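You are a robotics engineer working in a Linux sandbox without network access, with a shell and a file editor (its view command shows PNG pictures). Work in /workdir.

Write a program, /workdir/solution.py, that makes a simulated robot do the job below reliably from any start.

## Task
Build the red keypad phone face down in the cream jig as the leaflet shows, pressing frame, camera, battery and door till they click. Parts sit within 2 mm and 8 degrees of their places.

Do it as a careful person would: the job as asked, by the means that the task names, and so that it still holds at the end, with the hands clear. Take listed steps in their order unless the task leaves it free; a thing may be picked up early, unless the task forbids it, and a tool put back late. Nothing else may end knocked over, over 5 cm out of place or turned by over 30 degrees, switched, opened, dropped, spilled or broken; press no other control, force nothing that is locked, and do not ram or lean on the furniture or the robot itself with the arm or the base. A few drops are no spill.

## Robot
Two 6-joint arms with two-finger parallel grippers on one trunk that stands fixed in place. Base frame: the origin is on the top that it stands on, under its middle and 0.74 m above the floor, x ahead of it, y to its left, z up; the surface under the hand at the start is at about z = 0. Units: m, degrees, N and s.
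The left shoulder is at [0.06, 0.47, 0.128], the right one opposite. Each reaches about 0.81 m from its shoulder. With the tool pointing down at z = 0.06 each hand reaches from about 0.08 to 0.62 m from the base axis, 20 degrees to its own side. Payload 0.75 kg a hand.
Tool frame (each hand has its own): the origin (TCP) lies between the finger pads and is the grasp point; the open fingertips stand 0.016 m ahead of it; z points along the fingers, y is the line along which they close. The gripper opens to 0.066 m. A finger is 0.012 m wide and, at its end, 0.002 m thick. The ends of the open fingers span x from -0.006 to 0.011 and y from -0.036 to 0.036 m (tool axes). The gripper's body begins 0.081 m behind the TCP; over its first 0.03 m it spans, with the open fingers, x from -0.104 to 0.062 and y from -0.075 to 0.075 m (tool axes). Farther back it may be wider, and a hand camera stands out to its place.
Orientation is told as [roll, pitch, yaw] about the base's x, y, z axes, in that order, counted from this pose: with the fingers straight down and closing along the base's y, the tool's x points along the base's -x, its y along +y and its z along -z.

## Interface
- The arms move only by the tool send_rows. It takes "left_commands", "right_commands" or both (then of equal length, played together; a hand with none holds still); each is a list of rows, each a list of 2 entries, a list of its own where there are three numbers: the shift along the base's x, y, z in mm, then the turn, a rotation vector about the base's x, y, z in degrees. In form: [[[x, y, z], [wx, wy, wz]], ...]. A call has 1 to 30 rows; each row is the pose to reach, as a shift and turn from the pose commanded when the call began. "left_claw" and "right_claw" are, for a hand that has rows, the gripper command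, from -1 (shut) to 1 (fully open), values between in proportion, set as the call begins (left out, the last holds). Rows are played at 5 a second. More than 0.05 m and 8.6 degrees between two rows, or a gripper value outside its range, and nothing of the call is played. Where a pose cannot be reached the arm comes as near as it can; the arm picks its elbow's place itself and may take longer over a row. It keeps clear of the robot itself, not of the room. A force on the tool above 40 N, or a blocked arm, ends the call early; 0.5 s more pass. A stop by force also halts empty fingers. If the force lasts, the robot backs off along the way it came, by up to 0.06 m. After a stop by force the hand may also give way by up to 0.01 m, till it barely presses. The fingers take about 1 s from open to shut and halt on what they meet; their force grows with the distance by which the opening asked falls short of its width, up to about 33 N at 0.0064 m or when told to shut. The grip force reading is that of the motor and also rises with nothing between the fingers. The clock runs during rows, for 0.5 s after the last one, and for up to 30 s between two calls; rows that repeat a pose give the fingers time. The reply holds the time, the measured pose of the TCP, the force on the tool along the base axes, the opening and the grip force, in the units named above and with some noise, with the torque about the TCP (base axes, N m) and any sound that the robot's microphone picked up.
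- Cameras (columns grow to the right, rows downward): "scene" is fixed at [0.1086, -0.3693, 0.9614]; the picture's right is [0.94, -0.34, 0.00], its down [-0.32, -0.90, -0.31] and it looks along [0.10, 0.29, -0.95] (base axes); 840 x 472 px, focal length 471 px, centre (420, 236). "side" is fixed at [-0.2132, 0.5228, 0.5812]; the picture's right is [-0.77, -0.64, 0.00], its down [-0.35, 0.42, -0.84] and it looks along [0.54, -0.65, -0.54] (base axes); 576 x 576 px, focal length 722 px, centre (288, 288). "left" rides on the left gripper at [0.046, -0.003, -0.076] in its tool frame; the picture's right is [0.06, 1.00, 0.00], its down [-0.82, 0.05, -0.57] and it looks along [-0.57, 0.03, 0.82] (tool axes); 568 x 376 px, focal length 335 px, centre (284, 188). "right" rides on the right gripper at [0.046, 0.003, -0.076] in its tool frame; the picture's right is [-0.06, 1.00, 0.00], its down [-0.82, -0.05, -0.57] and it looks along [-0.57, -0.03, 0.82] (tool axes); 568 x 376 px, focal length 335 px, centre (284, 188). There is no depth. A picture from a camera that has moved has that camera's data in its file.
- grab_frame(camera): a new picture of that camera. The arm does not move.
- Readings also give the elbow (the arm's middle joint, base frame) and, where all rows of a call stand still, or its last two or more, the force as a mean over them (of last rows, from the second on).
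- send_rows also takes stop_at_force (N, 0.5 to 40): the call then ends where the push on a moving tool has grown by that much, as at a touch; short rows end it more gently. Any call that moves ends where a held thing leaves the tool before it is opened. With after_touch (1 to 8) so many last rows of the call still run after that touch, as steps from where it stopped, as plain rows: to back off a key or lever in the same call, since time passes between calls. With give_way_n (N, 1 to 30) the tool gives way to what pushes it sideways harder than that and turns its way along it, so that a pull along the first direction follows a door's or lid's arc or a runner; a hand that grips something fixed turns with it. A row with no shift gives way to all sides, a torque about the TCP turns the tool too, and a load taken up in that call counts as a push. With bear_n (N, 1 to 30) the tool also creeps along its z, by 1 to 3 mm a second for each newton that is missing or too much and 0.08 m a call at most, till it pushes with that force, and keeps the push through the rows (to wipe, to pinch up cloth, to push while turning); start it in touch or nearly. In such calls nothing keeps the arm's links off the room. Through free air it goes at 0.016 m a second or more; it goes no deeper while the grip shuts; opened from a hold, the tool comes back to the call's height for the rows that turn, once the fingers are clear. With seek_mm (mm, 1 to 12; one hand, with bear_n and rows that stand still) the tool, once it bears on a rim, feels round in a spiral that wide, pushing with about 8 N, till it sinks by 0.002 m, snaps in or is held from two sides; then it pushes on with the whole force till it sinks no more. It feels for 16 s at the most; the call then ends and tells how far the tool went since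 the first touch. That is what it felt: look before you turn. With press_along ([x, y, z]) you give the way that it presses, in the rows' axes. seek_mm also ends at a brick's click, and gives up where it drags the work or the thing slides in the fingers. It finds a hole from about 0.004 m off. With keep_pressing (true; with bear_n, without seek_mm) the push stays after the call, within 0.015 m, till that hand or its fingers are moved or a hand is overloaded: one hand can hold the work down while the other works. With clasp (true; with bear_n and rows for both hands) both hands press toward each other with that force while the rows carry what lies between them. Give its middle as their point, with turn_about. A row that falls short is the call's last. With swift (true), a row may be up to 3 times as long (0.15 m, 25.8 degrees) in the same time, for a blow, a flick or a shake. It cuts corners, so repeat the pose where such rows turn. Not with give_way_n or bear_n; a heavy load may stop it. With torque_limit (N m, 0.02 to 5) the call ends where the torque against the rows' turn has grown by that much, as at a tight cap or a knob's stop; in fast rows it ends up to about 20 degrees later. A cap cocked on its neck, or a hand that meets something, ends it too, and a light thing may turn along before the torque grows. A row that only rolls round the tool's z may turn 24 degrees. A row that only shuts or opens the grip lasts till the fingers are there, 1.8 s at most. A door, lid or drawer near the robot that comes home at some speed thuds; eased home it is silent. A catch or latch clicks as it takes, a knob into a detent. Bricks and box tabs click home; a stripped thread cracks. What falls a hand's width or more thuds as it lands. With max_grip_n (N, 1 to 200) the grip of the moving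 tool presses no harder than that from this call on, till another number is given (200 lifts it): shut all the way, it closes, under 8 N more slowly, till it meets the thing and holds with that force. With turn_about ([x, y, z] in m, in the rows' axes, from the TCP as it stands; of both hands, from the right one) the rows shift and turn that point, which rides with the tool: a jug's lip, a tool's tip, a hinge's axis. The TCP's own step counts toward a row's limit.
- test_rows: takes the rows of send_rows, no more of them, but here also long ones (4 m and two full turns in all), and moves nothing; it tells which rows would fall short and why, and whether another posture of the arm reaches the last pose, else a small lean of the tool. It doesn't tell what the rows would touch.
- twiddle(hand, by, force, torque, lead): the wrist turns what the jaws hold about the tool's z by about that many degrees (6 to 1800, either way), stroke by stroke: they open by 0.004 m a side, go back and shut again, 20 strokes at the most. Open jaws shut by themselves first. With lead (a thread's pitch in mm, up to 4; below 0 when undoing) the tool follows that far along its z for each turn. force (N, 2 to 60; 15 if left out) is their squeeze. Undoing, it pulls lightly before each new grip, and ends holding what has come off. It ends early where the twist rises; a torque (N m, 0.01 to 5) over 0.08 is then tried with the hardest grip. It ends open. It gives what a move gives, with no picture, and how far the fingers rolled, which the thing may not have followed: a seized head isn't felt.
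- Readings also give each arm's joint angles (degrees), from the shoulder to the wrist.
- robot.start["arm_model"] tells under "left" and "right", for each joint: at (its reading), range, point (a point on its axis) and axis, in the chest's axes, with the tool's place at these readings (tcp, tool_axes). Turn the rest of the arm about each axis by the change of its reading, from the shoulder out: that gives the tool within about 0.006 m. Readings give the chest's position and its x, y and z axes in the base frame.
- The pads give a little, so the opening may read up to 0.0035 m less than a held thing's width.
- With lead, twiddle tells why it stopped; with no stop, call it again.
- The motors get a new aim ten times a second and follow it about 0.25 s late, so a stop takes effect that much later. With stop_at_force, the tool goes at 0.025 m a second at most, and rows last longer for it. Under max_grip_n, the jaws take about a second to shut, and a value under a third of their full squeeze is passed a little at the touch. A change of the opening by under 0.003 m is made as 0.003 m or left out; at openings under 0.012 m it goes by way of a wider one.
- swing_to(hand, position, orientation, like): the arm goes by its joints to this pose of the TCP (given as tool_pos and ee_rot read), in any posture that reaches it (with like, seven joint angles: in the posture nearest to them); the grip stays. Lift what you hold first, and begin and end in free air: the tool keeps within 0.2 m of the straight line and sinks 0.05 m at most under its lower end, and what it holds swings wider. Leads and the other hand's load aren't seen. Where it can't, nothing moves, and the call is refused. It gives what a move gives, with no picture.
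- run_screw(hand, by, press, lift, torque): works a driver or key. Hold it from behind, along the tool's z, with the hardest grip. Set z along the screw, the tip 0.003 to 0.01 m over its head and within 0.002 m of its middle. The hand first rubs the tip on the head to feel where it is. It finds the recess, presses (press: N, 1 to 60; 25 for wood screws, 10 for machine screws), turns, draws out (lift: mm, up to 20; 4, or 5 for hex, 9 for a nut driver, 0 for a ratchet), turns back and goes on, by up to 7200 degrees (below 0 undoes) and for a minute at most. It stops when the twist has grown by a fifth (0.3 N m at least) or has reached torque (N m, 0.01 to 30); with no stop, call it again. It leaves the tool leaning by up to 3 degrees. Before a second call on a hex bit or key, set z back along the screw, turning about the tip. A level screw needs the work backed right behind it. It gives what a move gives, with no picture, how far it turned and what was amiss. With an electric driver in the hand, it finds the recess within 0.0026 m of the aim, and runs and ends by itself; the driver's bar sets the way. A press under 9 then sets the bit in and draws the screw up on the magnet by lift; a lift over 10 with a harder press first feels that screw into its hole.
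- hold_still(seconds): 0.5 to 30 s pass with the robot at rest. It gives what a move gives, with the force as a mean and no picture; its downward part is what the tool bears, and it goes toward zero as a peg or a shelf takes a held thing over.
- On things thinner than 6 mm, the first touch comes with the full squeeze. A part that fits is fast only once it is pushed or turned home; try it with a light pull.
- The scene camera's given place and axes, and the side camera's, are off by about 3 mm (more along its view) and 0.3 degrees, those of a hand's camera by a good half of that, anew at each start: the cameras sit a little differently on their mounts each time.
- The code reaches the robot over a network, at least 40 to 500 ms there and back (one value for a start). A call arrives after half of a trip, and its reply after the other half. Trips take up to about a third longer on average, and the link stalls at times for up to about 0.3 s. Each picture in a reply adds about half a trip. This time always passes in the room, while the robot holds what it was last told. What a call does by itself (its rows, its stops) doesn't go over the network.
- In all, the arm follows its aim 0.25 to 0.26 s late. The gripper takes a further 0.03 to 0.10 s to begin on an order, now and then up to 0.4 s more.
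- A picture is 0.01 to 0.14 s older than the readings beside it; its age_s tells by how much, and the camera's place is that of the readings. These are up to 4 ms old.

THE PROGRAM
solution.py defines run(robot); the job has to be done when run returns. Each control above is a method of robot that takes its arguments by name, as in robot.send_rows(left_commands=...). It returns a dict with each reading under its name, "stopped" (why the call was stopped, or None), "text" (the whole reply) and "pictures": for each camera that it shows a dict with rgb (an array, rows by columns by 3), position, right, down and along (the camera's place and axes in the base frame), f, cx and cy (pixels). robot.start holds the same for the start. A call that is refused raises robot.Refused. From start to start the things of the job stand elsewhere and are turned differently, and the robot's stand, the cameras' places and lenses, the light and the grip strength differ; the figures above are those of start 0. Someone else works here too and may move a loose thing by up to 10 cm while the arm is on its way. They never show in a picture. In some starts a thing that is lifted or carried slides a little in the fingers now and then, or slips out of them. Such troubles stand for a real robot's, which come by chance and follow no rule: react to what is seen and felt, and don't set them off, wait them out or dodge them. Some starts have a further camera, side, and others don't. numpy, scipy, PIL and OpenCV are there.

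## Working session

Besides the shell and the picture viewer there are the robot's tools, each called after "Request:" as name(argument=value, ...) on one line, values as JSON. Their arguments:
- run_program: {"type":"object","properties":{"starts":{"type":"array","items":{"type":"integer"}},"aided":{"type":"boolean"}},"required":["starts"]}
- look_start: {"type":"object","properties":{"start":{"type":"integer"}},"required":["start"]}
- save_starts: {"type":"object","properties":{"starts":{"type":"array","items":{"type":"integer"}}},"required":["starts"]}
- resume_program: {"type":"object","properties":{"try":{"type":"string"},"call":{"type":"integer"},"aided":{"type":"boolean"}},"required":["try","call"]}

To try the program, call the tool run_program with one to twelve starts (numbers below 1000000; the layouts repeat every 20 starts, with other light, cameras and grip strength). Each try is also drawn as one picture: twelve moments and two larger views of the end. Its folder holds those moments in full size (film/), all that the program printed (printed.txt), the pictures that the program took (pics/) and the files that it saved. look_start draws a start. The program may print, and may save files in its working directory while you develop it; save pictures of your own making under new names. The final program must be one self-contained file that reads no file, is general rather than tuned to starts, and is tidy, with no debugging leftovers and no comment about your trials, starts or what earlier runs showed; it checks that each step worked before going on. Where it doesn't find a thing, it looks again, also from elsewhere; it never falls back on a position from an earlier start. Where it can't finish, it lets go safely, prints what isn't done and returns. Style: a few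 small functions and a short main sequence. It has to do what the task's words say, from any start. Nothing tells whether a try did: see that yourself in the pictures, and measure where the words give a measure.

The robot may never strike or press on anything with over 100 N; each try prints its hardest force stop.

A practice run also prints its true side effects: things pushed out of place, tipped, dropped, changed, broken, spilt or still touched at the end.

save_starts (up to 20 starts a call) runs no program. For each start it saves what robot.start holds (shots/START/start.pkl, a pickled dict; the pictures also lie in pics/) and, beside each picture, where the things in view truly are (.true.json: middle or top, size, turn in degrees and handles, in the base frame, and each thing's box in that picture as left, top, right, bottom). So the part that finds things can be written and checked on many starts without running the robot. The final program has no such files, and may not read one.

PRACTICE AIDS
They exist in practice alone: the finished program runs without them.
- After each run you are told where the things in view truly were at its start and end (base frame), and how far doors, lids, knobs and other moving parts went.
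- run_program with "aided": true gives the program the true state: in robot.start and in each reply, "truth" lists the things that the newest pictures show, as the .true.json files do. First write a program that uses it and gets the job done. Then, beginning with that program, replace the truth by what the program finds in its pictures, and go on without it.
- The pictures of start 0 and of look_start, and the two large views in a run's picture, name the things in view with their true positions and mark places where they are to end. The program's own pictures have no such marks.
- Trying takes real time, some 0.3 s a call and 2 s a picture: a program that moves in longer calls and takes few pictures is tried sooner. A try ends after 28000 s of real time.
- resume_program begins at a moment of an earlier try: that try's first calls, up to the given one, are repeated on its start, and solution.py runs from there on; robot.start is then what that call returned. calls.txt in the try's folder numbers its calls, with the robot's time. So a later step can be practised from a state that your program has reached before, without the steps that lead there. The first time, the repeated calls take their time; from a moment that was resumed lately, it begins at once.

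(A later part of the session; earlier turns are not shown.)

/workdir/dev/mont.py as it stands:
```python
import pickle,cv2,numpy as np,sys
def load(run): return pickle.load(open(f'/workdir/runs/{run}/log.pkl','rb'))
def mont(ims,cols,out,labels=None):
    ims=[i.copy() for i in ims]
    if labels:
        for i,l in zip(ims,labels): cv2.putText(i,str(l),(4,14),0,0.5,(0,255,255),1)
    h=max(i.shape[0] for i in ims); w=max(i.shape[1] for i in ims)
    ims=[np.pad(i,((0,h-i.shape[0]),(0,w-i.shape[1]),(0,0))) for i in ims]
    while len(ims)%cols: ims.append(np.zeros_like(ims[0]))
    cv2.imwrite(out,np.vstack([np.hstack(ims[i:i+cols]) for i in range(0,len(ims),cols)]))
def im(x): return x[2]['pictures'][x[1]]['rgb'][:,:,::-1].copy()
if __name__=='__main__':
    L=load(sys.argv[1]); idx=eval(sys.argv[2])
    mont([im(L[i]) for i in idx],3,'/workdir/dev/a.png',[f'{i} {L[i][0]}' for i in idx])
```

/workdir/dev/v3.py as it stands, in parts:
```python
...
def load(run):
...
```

```bash
cd /workdir; cat dev/hooks.py; cat dev/judge.py; cat dev/lib.py; ls runs | tail -30; cat dev/x9.py dev/x11.py; nproc; free -g
```

```text
# ======== dev hooks
import pickle, time, os, traceback
np.set_printoptions(precision=2, suppress=True, linewidth=200)
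NM={'display':'display module','keymat':'rubber keymat','circuit board':'keypad circuit board','camera':'camera module','SIM card':'sim card','battery':'keypad battery'}
class Spy:
    def __init__(s, robot):
        s.r, s.start, s.Refused, s.n, s.truth, s.t = robot, robot.start, robot.Refused, BASE, {}, 0
        s.f = open('calls.pkl', 'wb'); pickle.dump(('start', {}, robot.start), s.f)
    def __getattr__(s, name):
        def call(**kw):
            try: r = getattr(s.r, name)(**kw)
            except s.Refused as e:
                s.n += 1; print('   REFUSED', name, e); pickle.dump((name, kw, None), s.f); raise
            s.n += 1; s.last = r; s.t = r.get('t', s.t); pickle.dump((name, kw, r), s.f); s.f.flush()
            for t in r.get('truth') or []: s.truth[t['name']] = t
            extra = [l for l in r['text'].split('\n') if not l.startswith(('t:', 'left', 'right', 'chest', 'stops so far')) and l.strip()]
            if name != 'grab_frame' and (extra or r['stopped']): print('   ! #%d' % s.n, name, r['stopped'], extra)
            return r
        return call
SPY = None; VIEWS = []; VERB = 1
def p6(T): return np.r_[T[:3, 3], Rotation.from_matrix(T[:3, :3]).as_euler('xyz', degrees=True)]
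def tr(name):
    t = SPY.truth.get(NM.get(name, name))
    return t and np.r_[np.array(t['centre'][:2]) * 1000, np.array(t['foot_top_z']) * 1000, t['yaw'], t['tilt']].round(1)
def after(owner, name, fn):
    old = owner[name] if isinstance(owner, dict) else getattr(owner, name)
    def new(*a, **k):
        n0 = SPY.n; r = old(*a, **k); fn(r, n0, *a, **k); return r
    if isinstance(owner, dict): owner[name] = new
    else: setattr(owner, name, new)
LAST = [0, 0]; SIGHTS = []
def _s(r, n0, s, view, edges, guess, *a, **k):
    LAST[:] = s, guess; SIGHTS.append(s)
    if VERB > 1: print('     sight n%d score %.2f shown %.2f' % (len(edges), s.score, s.shown), local_gap(s.pose, guess))
after(Sighting, '__init__', _s)
after(Arm, 'settle', lambda r, n0, s, goal, *a, **k: VERB and print('   settle %s %d calls' % (r, SPY.n - n0), local_gap(s.hand, goal)))
INH = [None]
after(globals(), 'in_hand', lambda r, n0, *a: INH.__setitem__(0, r))
SEAT = [None]
after(Bench, 'seat', lambda r, n0, *a: SEAT.__setitem__(0, r))
after(Bench, 'aim', lambda r, n0, s, p: VERB and print('   aim #%d' % SPY.n, '%.2f' % INH[0].score, 'hold', p6(s.held), 'on seat', local_gap(s.busy.hand @ s.held, SEAT[0]), 'base', p6(p.base.built)[[0, 1, 5]], 'true', tr(p.name)))
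after(Arm, 'look', lambda r, n0, s: VIEWS.append((SPY.n - BASE, s.side, s.q.copy(), s.opening, r.pose)))
after(globals(), 'calibrate', lambda r, n0, arm, jig: print('cal', arm.side, arm.error, p6(arm.jig), 't', SPY.t))
after(Bench, 'locate', lambda r, n0, s, p: print(' located #%d' % SPY.n, p.name, s.busy.side, p6(p.pose)[[0, 1, 2, 5]], 'true', tr(p.name)))
after(Bench, 'pick', lambda r, n0, s, p: print(' picked #%d' % SPY.n, 'width %.1f' % s.busy.opening, 'force', s.busy.reply[s.busy.side + '_grasp_force'], 'hold', p6(s.held)))
after(globals(), 'recognise', lambda r, n0, v, p, *a, **k: VERB and print('   rec #%d' % SPY.n, p.name, r and '%.2f' % r.score, r and p6(r.pose)))
after(Bench, 'inspect', lambda r, n0, s, p: print(' inspect #%d' % SPY.n, 'miss %.2f' % r[1], ' '.join('%.2f' % x.score for x in SIGHTS[-2:]), p6(p.offset)[[0, 1, 5]], 'true', tr(p.name)))
after(Bench, 'press', lambda r, n0, s, p, *a: print(' press #%d' % SPY.n, 'height %.2f' % r, 'F', FORCE[-2]))
after(globals(), 'triangulate', lambda r, n0, *a: VERB and print('   tri %.2f' % r[1], p6(r[0])))
FORCE = []; FITS = []
after(Arm, 'bear', lambda r, n0, s, q, f, *a, **k: FORCE.append(-f[2]))
def _f(r, n0, s, p):
    if p in FITS: return print("RECHECK #%d" % SPY.n, p.name)
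    FITS.append(p); print('FIT #%d t%.0f' % (SPY.n, SPY.t), p.name); save(s)
after(Bench, 'fit', _f)
def save(b):
    r = b.robot; b.robot = None
    for a in b.arms: a.robot = None
    import io
    st = dict(arms=[dict(a.__dict__) for a in b.arms], busy=b.busy and b.busy.side, things=[(t.pose, t.built if t.fitted or not t.base else None) for t in [b.jig] + b.parts])
    pickle.dump(st, open('state_%d.pkl' % (SPY.n), 'wb')); b.robot = r
    for a in b.arms: a.robot = r
def restore(robot, path):
    st = pickle.load(open(path, 'rb')); b = Bench.__new__(Bench); b.robot = robot; b.jig, b.parts = kit(); b.held = b.taken = None; b.missed = False; b.arms = []
    for d in st['arms']:
        a = Arm.__new__(Arm); a.__dict__.update(d); a.robot = robot; a.clicks = 0; b.arms.append(a)
    b.busy = {a.side: a for a in b.arms}.get(st['busy'])
    for t, (T, B) in zip([b.jig] + b.parts, st['things']):
        t.pose = T
        if t.base and B is not None: t.fitted, t.offset = True, level(inv(t.base.built @ t.seat) @ B, 0)
    return b
BASE = 0; final_run = run; main = None
def run(robot):
    global SPY
    SPY = Spy(robot); t0 = time.time()
    try: (main or final_run)(SPY)
    except Exception: print(traceback.format_exc()[-1200:])
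    pickle.dump(VIEWS, open('views.pkl', 'wb')); print('calls', SPY.n, 'sim', SPY.t, 'real %.0f' % (time.time() - t0), 'cpu %.0f' % time.process_time(), 'fitted', len(FITS), ' ' * 3000)

def orbit(b, arm, places, stances, dist=128):
    b.use(arm)
    for place in places:
        for st in stances:
            goal = arm.vantage(carry(arm.jig, place), dist, *st)
            goal = raised(goal, max(0, 36 - goal[2, 3]))
            if arm.joints(goal) is not None and not arm.intrusion(goal): arm.travel(goal, OPEN); arm.look()
_drag = Arm.drag
def drag(s, way, sink):
    H = s.hand; old = s.bear; log = []
    def b(*a, **k): old(*a, **k); log.append(gap(s.hand, H)[:3])
    s.bear = b
    try: return _drag(s, way, sink)
    finally: del s.bear; print('   drag', way, len(log), log[-1])
Arm.drag = drag
# final truth of all parts relative to the housing
from off import *
import sys
DUE={'display module':(0,-22,-1),'rubber keymat':(0,22,-1),'microphone':(0,49,-1),'earpiece':(0,-49,-1),'keypad circuit board':(0,0,2),'middle frame':(0,0,4),'camera module':(0,-42,8),'vibration motor':(12,41,7),'loudspeaker':(-9,41,7.5),'sim card':(0,0,6),'keypad battery':(0,0,9),'battery door':(0,0,9)}
for run in sys.argv[1:]:
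    C=calls(run);last={}
    for n,(name,kw,r) in enumerate(C):
        for t in (r or {}).get('truth') or []: last[t['name']]=n,np.array(t['centre'])*1000,t['yaw'],t['tilt']
    if 'front housing' not in last: continue
    h=last['front housing'];out=[]
    for k,d in DUE.items():
        n,c,yaw,tilt=last[k];e=c-h[1]-d;per={'microphone':90,'camera module':90,'earpiece':180}.get(k,360);dy=S.wrap(yaw-h[2],per)
        if abs(e).max()>1.1 or tilt>4 or abs(dy)>5: out.append('%s@%d %s yaw %.0f tilt %.0f'%(k.split()[-1],len(C)-n,e.round(0),dy,tilt))
    print(run,h[1],h[2],h[3],'; '.join(out))
import glob,sys,types
def build(pattern='[a-z]_*.py'):
    return ''.join(open(f).read() for f in sorted(glob.glob('/workdir/src/'+pattern)))
def module():
    m=types.ModuleType('S');sys.modules['S']=m;open('/tmp/S.py','w').write(build());exec(compile(build(),'/tmp/S.py','exec'),m.__dict__);return m
043_start14
043_start15
043_start17
043_start19
043_start21
044_start22
044_start31
044_start33
044_start39
045_start40
045_start41
045_start42
045_start43
045_start44
045_start45
045_start46
045_start53
046_start43
047_start47
047_start48
047_start49
047_start50
047_start52
047_start54
047_start55
047_start56
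047_start57
047_start58
047_start62
047_start63
VERB=0
RNG=np.random.default_rng(SEED); OFF={}
_over=Bench.over
def over(s,p,seat):
    if p.name not in OFF:
        a=RNG.uniform(0,7); OFF[p.name]=flat(*(RNG.uniform(1.4,2.6)*np.array([np.cos(a),np.sin(a)]))); print('OFF',p.name,OFF[p.name][:2,3])
    return _over(s,p,seat@OFF[p.name])
Bench.over=over
after(Bench,'place',lambda r,n0,s,p: OFF.__setitem__(p.name,np.eye(4)))
def main(robot):
    b = restore(robot, '/workdir/runs/%s/state_%d.pkl' % (RUN, BASE))
    for a in b.arms: a.play=np.clip(a.play,PLAY-.25,PLAY+.25)
    for p in b.parts:
        if not p.fitted: b.fit(p)
    b.use(None)
BASE = 327
def main(robot):
    b = restore(robot, '/workdir/runs/045_start43/state_323.pkl'); arm = b.busy = b.arms[1]; arm.read(robot.start)
    arm.command = arm.q.copy(); arm.anchor()
    start = arm.chain(arm.command)[0] @ inv(HAND); first = True
    for across in (0, 17, 34, 50, 70):
      out = []
      for lean in (0, 10, 21, 27, 33):
        def ok(r):
            global first
            T = flat(60 + r * np.cos(50 * RAD), -470 + r * np.sin(50 * RAD), 17, 50 + across) @ nudge((0, 0, 0, 0, lean, 0))
            rep = robot.r.test_rows(right_commands=[gap(T @ inv(HAND), start).reshape(2, 3).tolist()])
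            return rep['text']
        rs = list(range(180, 100, -6)); Ts = [flat(60 + r * np.cos(50 * RAD), -470 + r * np.sin(50 * RAD), 17, 50 + across) @ nudge((0, 0, 0, 0, lean, 0)) for r in rs]
        rep = robot.r.test_rows(right_commands=[gap(T @ inv(HAND), start).reshape(2, 3).tolist() for T in Ts])
        print(across, lean, [k for k in rep if k not in ('text',)] if across == lean == 0 else '', rep['text'][:420])
2
               total        used        free      shared  buff/cache   available
Mem:               3           0           2           0           0           3
Swap:              0           0           0
```

```bash
cd /workdir; ls runs/047_start50 runs/047_start50/film; ls shots | tr '\n' ' '; python - <<'E'
import json
t=json.load(open('shots/10/pics/000_scene.true.json')) if __import__('os').path.exists('shots/10/pics/000_scene.true.json') else None
import glob
print(glob.glob('shots/10/*'), glob.glob('shots/10/pics/*'))
if t:
    for x in (t if isinstance(t,list) else t.get('things',t)): print(x)
E
cat dev/off.py
```

```text
runs/047_start50:
calls.pkl
calls.txt
film
film.png
pics
printed.txt
solution.py
state_154.pkl
state_198.pkl
state_230.pkl
state_273.pkl
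state_95.pkl
views.pkl

runs/047_start50/film:
00_0s.png
01_59s.png
02_98s.png
03_161s.png
04_259s.png
05_363s.png
06_554s.png
07_720s.png
08_893s.png
09_1099s.png
10_1291s.png
11_1576s.png
0 1 10 11 12 13 14 15 16 17 18 19 2 3 4 5 6 7 8 9 ['shots/10/start.pkl', 'shots/10/pics'] ['shots/10/pics/000_scene.png', 'shots/10/pics/000_left.json', 'shots/10/pics/000_left.png', 'shots/10/pics/000_side.true.json', 'shots/10/pics/000_scene.json', 'shots/10/pics/000_scene.true.json', 'shots/10/pics/000_right.true.json', 'shots/10/pics/000_right.png', 'shots/10/pics/000_left.true.json', 'shots/10/pics/000_side.json', 'shots/10/pics/000_right.json', 'shots/10/pics/000_side.png']
{'name': 'front housing', 'centre': [0.217, 0.192, 0.02], 'size': [0.112, 0.048, 0.007], 'yaw': -83.0, 'tilt': 0, 'foot_top_z': [0.016, 0.023], 'box': [297, 165, 368, 206]}
{'name': 'rubber keymat', 'centre': [0.29, 0.237, 0.018], 'size': [0.04, 0.036, 0.003], 'yaw': -83.0, 'tilt': 0, 'foot_top_z': [0.016, 0.019], 'box': [308, 123, 336, 149]}
{'name': 'display module', 'centre': [0.299, 0.162, 0.018], 'size': [0.041, 0.034, 0.003], 'yaw': -83.0, 'tilt': 0, 'foot_top_z': [0.016, 0.019], 'box': [352, 134, 380, 158]}
{'name': 'earpiece', 'centre': [0.225, -0.127, 0.018], 'size': [0.007, 0.012, 0.003], 'yaw': -89.0, 'tilt': 0, 'foot_top_z': [0.016, 0.019], 'box': [510, 240, 516, 248]}
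{'name': 'keypad circuit board', 'centre': [0.374, 0.21, 0.017], 'size': [0.106, 0.043, 0.003], 'yaw': -83.0, 'tilt': 0, 'foot_top_z': [0.016, 0.019], 'box': [332, 94, 385, 114]}
{'name': 'loudspeaker', 'centre': [0.299, -0.126, 0.018], 'size': [0.018, 0.018, 0.005], 'yaw': -89.0, 'tilt': 0, 'foot_top_z': [0.016, 0.021], 'box': [522, 197, 533, 208]}
{'name': 'vibration motor', 'centre': [0.3, -0.181, 0.018], 'size': [0.01, 0.01, 0.003], 'yaw': -89.0, 'tilt': 0, 'foot_top_z': [0.016, 0.019], 'box': [555, 210, 561, 216]}
{'name': 'sim card', 'centre': [0.301, -0.231, 0.016], 'size': [0.025, 0.015, 0.001], 'yaw': -89.0, 'tilt': 0, 'foot_top_z': [0.016, 0.017], 'box': [578, 216, 594, 229]}
{'name': 'middle frame', 'centre': [0.166, 0.038, 0.005], 'size': [0.112, 0.048, 0.009], 'yaw': 37.0, 'tilt': 0, 'foot_top_z': [0.0, 0.009], 'box': [386, 210, 431, 280]}
{'name': 'camera module', 'centre': [0.227, -0.227, 0.019], 'size': [0.009, 0.009, 0.006], 'yaw': -89.0, 'tilt': 0, 'foot_top_z': [0.016, 0.022], 'box': [567, 260, 574, 267]}
{'name': 'keypad battery', 'centre': [0.378, -0.175, 0.019], 'size': [0.053, 0.034, 0.005], 'yaw': -89.0, 'tilt': 0, 'foot_top_z': [0.016, 0.021], 'box': [555, 161, 572, 180]}
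{'name': 'battery door', 'centre': [0.348, 0.021, 0.004], 'size': [0.112, 0.048, 0.008], 'yaw': -93.0, 'tilt': 0, 'foot_top_z': [0.0, 0.008], 'box': [419, 124, 489, 173]}
{'name': 'small parts rest', 'centre': [0.308, -0.176, 0.008], 'size': [0.15, 0.22, 0.016], 'yaw': -89.0, 'tilt': 0, 'foot_top_z': [0.0, 0.016], 'box': [493, 134, 605, 284]}
{'name': 'housing parts rest', 'centre': [0.296, 0.201, 0.008], 'size': [0.15, 0.22, 0.016], 'yaw': -83.0, 'tilt': 0, 'foot_top_z': [0.0, 0.016], 'box': [287, 91, 399, 214]}
{'name': 'keypad phone leaflet', 'centre': [0.585, 0.008, 0.133], 'size': [0.42, 0.193, 0.265], 'yaw': -93.0, 'tilt': 0, 'foot_top_z': [0.0, 0.265], 'box': [377, 0, 677, 119]}
{'name': 'button cap', 'centre': [0.34, 0.365, 0.015], 'size': [0.01, 0.01, 0.014], 'yaw': -90.0, 'tilt': 0, 'foot_top_z': [0.008, 0.022]}
import lib;S=lib.module()
import pickle,numpy as np,cv2,glob,types
from scipy.spatial.transform import Rotation
np.set_printoptions(precision=2,suppress=True,linewidth=200)
def p6(T): return np.r_[T[:3,3],Rotation.from_matrix(T[:3,:3]).as_euler('xyz',degrees=True)]
def calls(run):
    out=[];f=open(f'/workdir/runs/{run}/calls.pkl','rb')
    while True:
        try: out.append(pickle.load(f))
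        except Exception: return out
def views(run): return pickle.load(open(f'/workdir/runs/{run}/views.pkl','rb'))
def state(run,n=None):
    fs=sorted(glob.glob(f'/workdir/runs/{run}/state_*.pkl'),key=lambda f:int(f.split('_')[-1][:-4]))
    st=pickle.load(open(fs[-1] if n is None else f'/workdir/runs/{run}/state_{n}.pkl','rb'));A={}
    for d in st['arms']:
        a=S.Arm.__new__(S.Arm);a.__dict__.update(d);A[a.side]=a
    return A,st
def view(C,rec,arm=None):
    n,side,q,op,T=rec;v=S.View(C[n][2]['pictures'][side]);v.pose=T if arm is None else arm.camera_at(q,arm.error)
    if arm is None: return v
    v.bare=v.without();H=arm.hand_at(q)
    return v.without(*[S.carry(H,S.finger(b,op,s)) for b in(S.BLADE,S.KNUCKLE) for s in(1,-1)])
def bgr(v,g=.8): return np.ascontiguousarray((np.clip(v.image,0,1)**g*255).astype('u1')[:,:,::-1])
def overlay(v,items,box=None,k=2,g=.8):
    a=bgr(v,g);a[v.clear<.5]//=2
    x0,y0,x1,y1=box or (0,0,a.shape[1],a.shape[0]);a=cv2.resize(a[y0:y1,x0:x1],None,fx=k,fy=k,interpolation=cv2.INTER_CUBIC)
    for edges,T in items:
        Tc=S.inv(v.pose)@T;d,J,sh,ok=S.trace(v,edges,Tc,1.5)
        for u,e,o,s in zip(v.pixels(S.carry(Tc,S.facing(edges,S.inv(Tc)[:3,3]))),d,ok,sh):
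            if s: cv2.circle(a,tuple(np.round(((u-(x0,y0)+.5)*k-.5)*16).astype(int).tolist()),14,(0,255,0) if o and abs(e)<.7 else (0,0,255),-1,cv2.LINE_AA,4)
    return a
from mont import mont
def rect(v,T,z,box,k=10,g=.6):
    x0,x1,y0,y1=box
    X,Y=np.meshgrid(np.arange(x0,x1,1/k),np.arange(y1,y0,-1/k));P=np.stack([X,Y,0*X+z],-1)
    a=S.lookup(v.image,v.pixels(S.carry(S.inv(v.pose)@T,P)));a=np.ascontiguousarray((np.clip(a,0,1)**g*255).astype('u1')[:,:,::-1])
    for x in range(int(np.ceil(x0)),int(x1)+1):
        u=int((x-x0)*k);cv2.line(a,(u,0),(u,9 if x%5==0 else 4),(0,255,255),1)
        if x%10==0: cv2.putText(a,str(x),(u-8,22),0,.4,(0,255,255),1)
    for y in range(int(np.ceil(y0)),int(y1)+1):
        u=int((y1-y)*k);cv2.line(a,(0,u),(9 if y%5==0 else 4,u),(0,255,255),1)
        if y%10==0: cv2.putText(a,str(y),(11,u+4),0,.4,(0,255,255),1)
    return a
def jigviews(run,stn=None,lo=0):
    """views of a run with pose given in the jig's frame"""
    C=calls(run);A,st=state(run,stn);jig,_=S.kit();out=[]
    for rec in views(run):
        if rec[0]<lo: continue
        arm=A[rec[1]];v=view(C,rec,arm);j=S.Sighting(v,jig.edges,arm.jig,(1.5,1.5,1,.3,.3,.5),(6,4,3,2,1.5,1.5))
        v.pose=S.inv(j.pose)@v.pose;v.n=rec[0];v.j=j;v.off=S.local_gap(j.pose,arm.jig);out.append(v)
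    return out
def fitedges(vs,f,x0,free=None,T=np.eye(4),verbose=True):
    x=np.array(x0,float);free=list(range(len(x))) if free is None else free
    for reach in (5,3,2,1.5,1.5):
        rows=[];rhs=[];E=f(*x);tot=0
        for v in vs:
            Tc=S.inv(v.pose)@T;d,J,sh,ok=S.trace(v,E,Tc,reach);eye=S.inv(Tc)[:3,3];P=S.facing(E,eye);tot+=sh.sum()
            cols=[]
            for i in free:
                y=x.copy();y[i]+=1e-3;E2=f(*y)
                if len(E2)!=len(E): y[i]-=2e-3;E2=f(*y);cols.append(np.sum(J[:,:3]*(P-S.facing(E2,eye)),1)/1e-3)
                else: cols.append(np.sum(J[:,:3]*(S.facing(E2,eye)-P),1)/1e-3)
            rows.append(np.array(cols).T[ok]);rhs.append(d[ok])
        J=np.vstack(rows);d=np.concatenate(rhs);s=np.zeros(len(free))
        for _ in range(6):
            w=1/(1+((d-J@s)/max(.5,.3*reach))**2)**2;H=J.T*w@J+np.eye(len(free))*.5;s=np.linalg.solve(H,J.T*w@d)
        x[free]+=s
    r=d-J@s
    if verbose: print(x,'in %.2f med %.2f'%(np.sum(abs(r)<.7)/tot,np.median(abs(r))))
    return x
```

```bash
cd /workdir; python - <<'E'
import cv2,numpy as np,glob
ims=[]
for s in (0,3,5,10,14,17):
    f=glob.glob(f'shots/{s}/pics/*scene.png')[0]
    ims.append(cv2.imread(f))
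h=min(i.shape[0] for i in ims);w=min(i.shape[1] for i in ims)
ims=[i[:h,:w] for i in ims]
cv2.imwrite('dev/a.png',np.vstack([np.hstack(ims[i:i+2]) for i in (0,2,4)]))
E
```

```text
(no output)
```

View /workdir/dev/a.png

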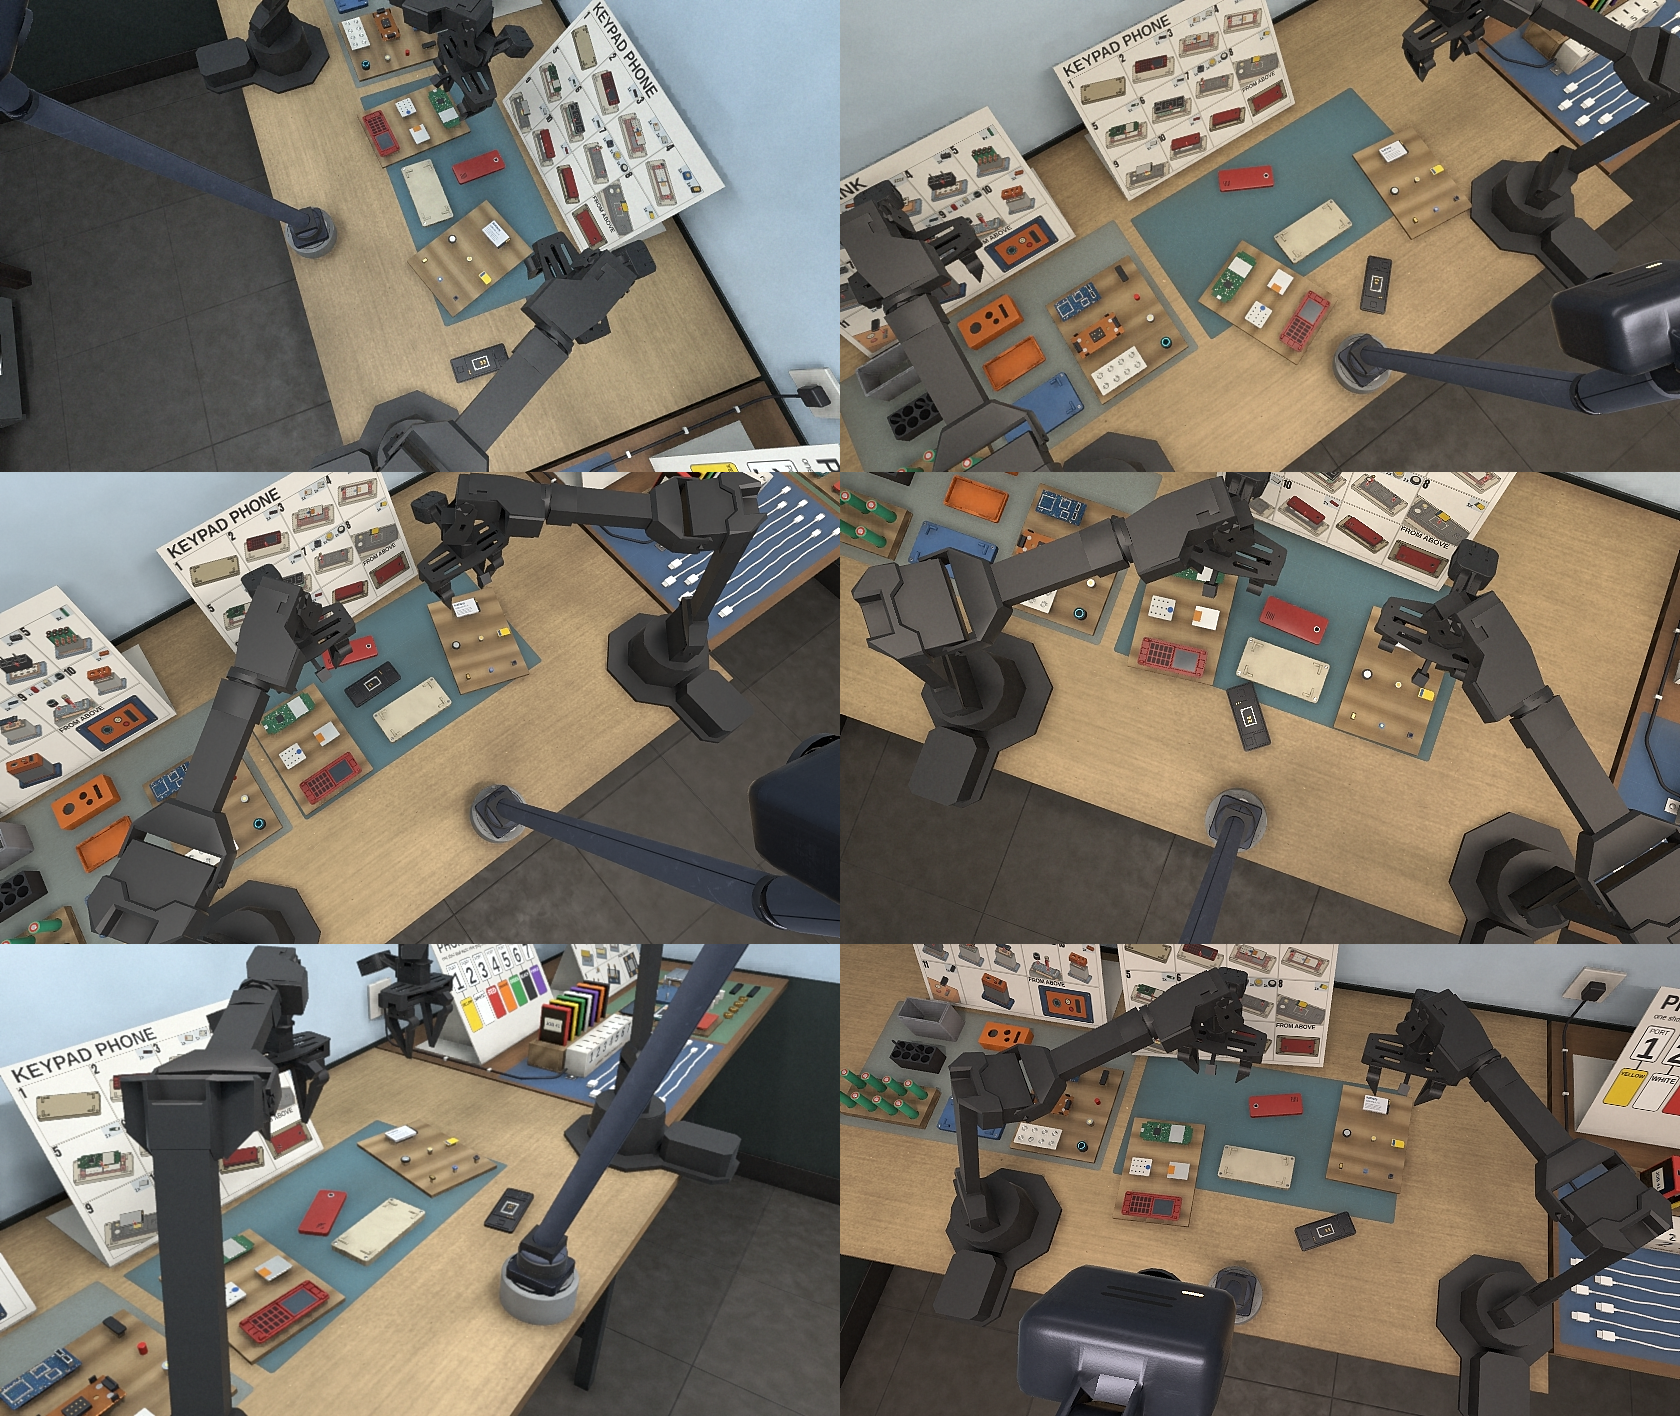

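```bash
cd /workdir; grep -nE "Setback|located|drag|picked|Stopped" runs/047_start50/printed.txt | sed -n 11,70p | cut -c1-190
```

```text
98: located #289 circuit board left [369.15 205.55  16.4  -83.95] true [374. 210.  16.  19. -83.   0.]
100: picked #295 width 42.2 force 9.0 hold [-0.49  0.    0.88  0.    0.03  0.  ]
102:Setback with the circuit board: stopped in row 11 (left hand): the held thing left the tool; the commanded pose is now the measured one
108: located #311 circuit board left [304.    20.4    7.26 -90.62] true [311.  24.   0.  16. -90.  19.]
110:Setback with the circuit board: the arm does not follow
114: located #346 circuit board left [304.01  20.35   6.86 -90.76] true [311.  24.   0.  16. -90.  19.]
116:   drag [20.  0.] 8 [24.63 10.96 -6.65]
120: located #367 circuit board left [306.9   22.33   6.56 -90.57] true [314.  26.   0.  15. -90.  17.]
122:Setback with the circuit board: the arm does not follow
126: located #402 circuit board left [306.72  22.38   6.7  -90.58] true [314.  26.   0.  15. -90.  17.]
128:   drag [ 10.   -17.32] 22 [ 25.58 -11.01  -7.86]
138: located #447 circuit board left [309.93  17.16   0.33 -90.59] true [316.  21.   0.   3. -90.   0.]
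139:Setback with the circuit board: the arm does not follow
143: located #458 circuit board left [310.12  17.06   0.48 -90.5 ] true [316.  21.   0.   3. -90.   0.]
145:   drag [ 10.   -17.32] 20 [ 11.71 -18.77   0.28]
152: located #504 circuit board left [321.48  -1.96   0.39 -90.6 ] true [328.   2.   0.   3. -90.   0.]
155:Setback with the circuit board: the fingers do not get round it
159: located #544 circuit board left [321.25  -1.49   0.42 -90.62] true [328.   2.   0.   3. -90.   0.]
161:   drag [ 0. 20.] 17 [ 2.32 22.    0.1 ]
168: located #577 circuit board left [323.48  21.31   0.6  -91.49] true [330.  25.   0.   3. -91.   0.]
171:Setback with the circuit board: the fingers do not get round it
178: located #622 circuit board left [323.52  21.28   0.45 -91.38] true [330.  25.   0.   3. -91.   0.]
180:   drag [ -0. -20.] 19 [ -6.47 -21.47   0.15]
184: located #654 circuit board left [316.86  -0.13   0.08 -90.54] true [323.   4.   0.   3. -90.   0.]
185:Setback with the circuit board: the arm does not follow
189: located #665 circuit board left [316.76  -0.11   0.22 -90.44] true [323.   4.   0.   3. -90.   0.]
191:   drag [ -0. -20.] 20 [ -7.31 -22.73   0.09]
196: located #703 circuit board right [318.5  -17.63   0.22 -90.01] true [316. -19.   0.   3. -90.   0.]
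197:Setback with the circuit board: the arm does not follow
201: located #714 circuit board right [318.56 -17.68   0.61 -89.77] true [316. -19.   0.   3. -90.   0.]
203:   drag [10.   17.32] 19 [10.47 18.72  0.4 ]
210: located #755 circuit board left [320.2   -4.8    0.52 -90.56] true [327.  -1.   0.   3. -90.   0.]
213:Setback with the circuit board: the fingers do not get round it
217: located #795 circuit board left [320.29  -4.78   0.65 -90.6 ] true [327.  -1.   0.   3. -90.   0.]
219:   drag [ -0. -20.] 20 [ -7.26 -22.2   -0.07]
223: located #831 circuit board right [321.71 -21.75   0.46 -89.68] true [320. -23.   0.   3. -90.   0.]
226:Setback with the circuit board: the fingers do not get round it
233: located #876 circuit board right [321.91 -21.66   0.12 -89.56] true [320. -23.   0.   3. -90.   0.]
235:   drag [20.  0.] 14 [22.14 -7.21  0.26]
239: located #906 circuit board right [343.37 -29.9    0.7  -86.91] true [341. -31.   0.   3. -87.   0.]
241: picked #913 width 42.2 force 7.4 hold [ 31.76  -0.    -0.12   0.     0.05 180.  ]
243:Setback with the circuit board: stopped in row 6 (right hand): the held thing left the tool; the commanded pose is now the measured one
244:Stopped: the circuit board does not go in.  Not fitted: circuit board, middle frame, camera, vibration motor, loudspeaker, SIM card, battery, battery door.
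```

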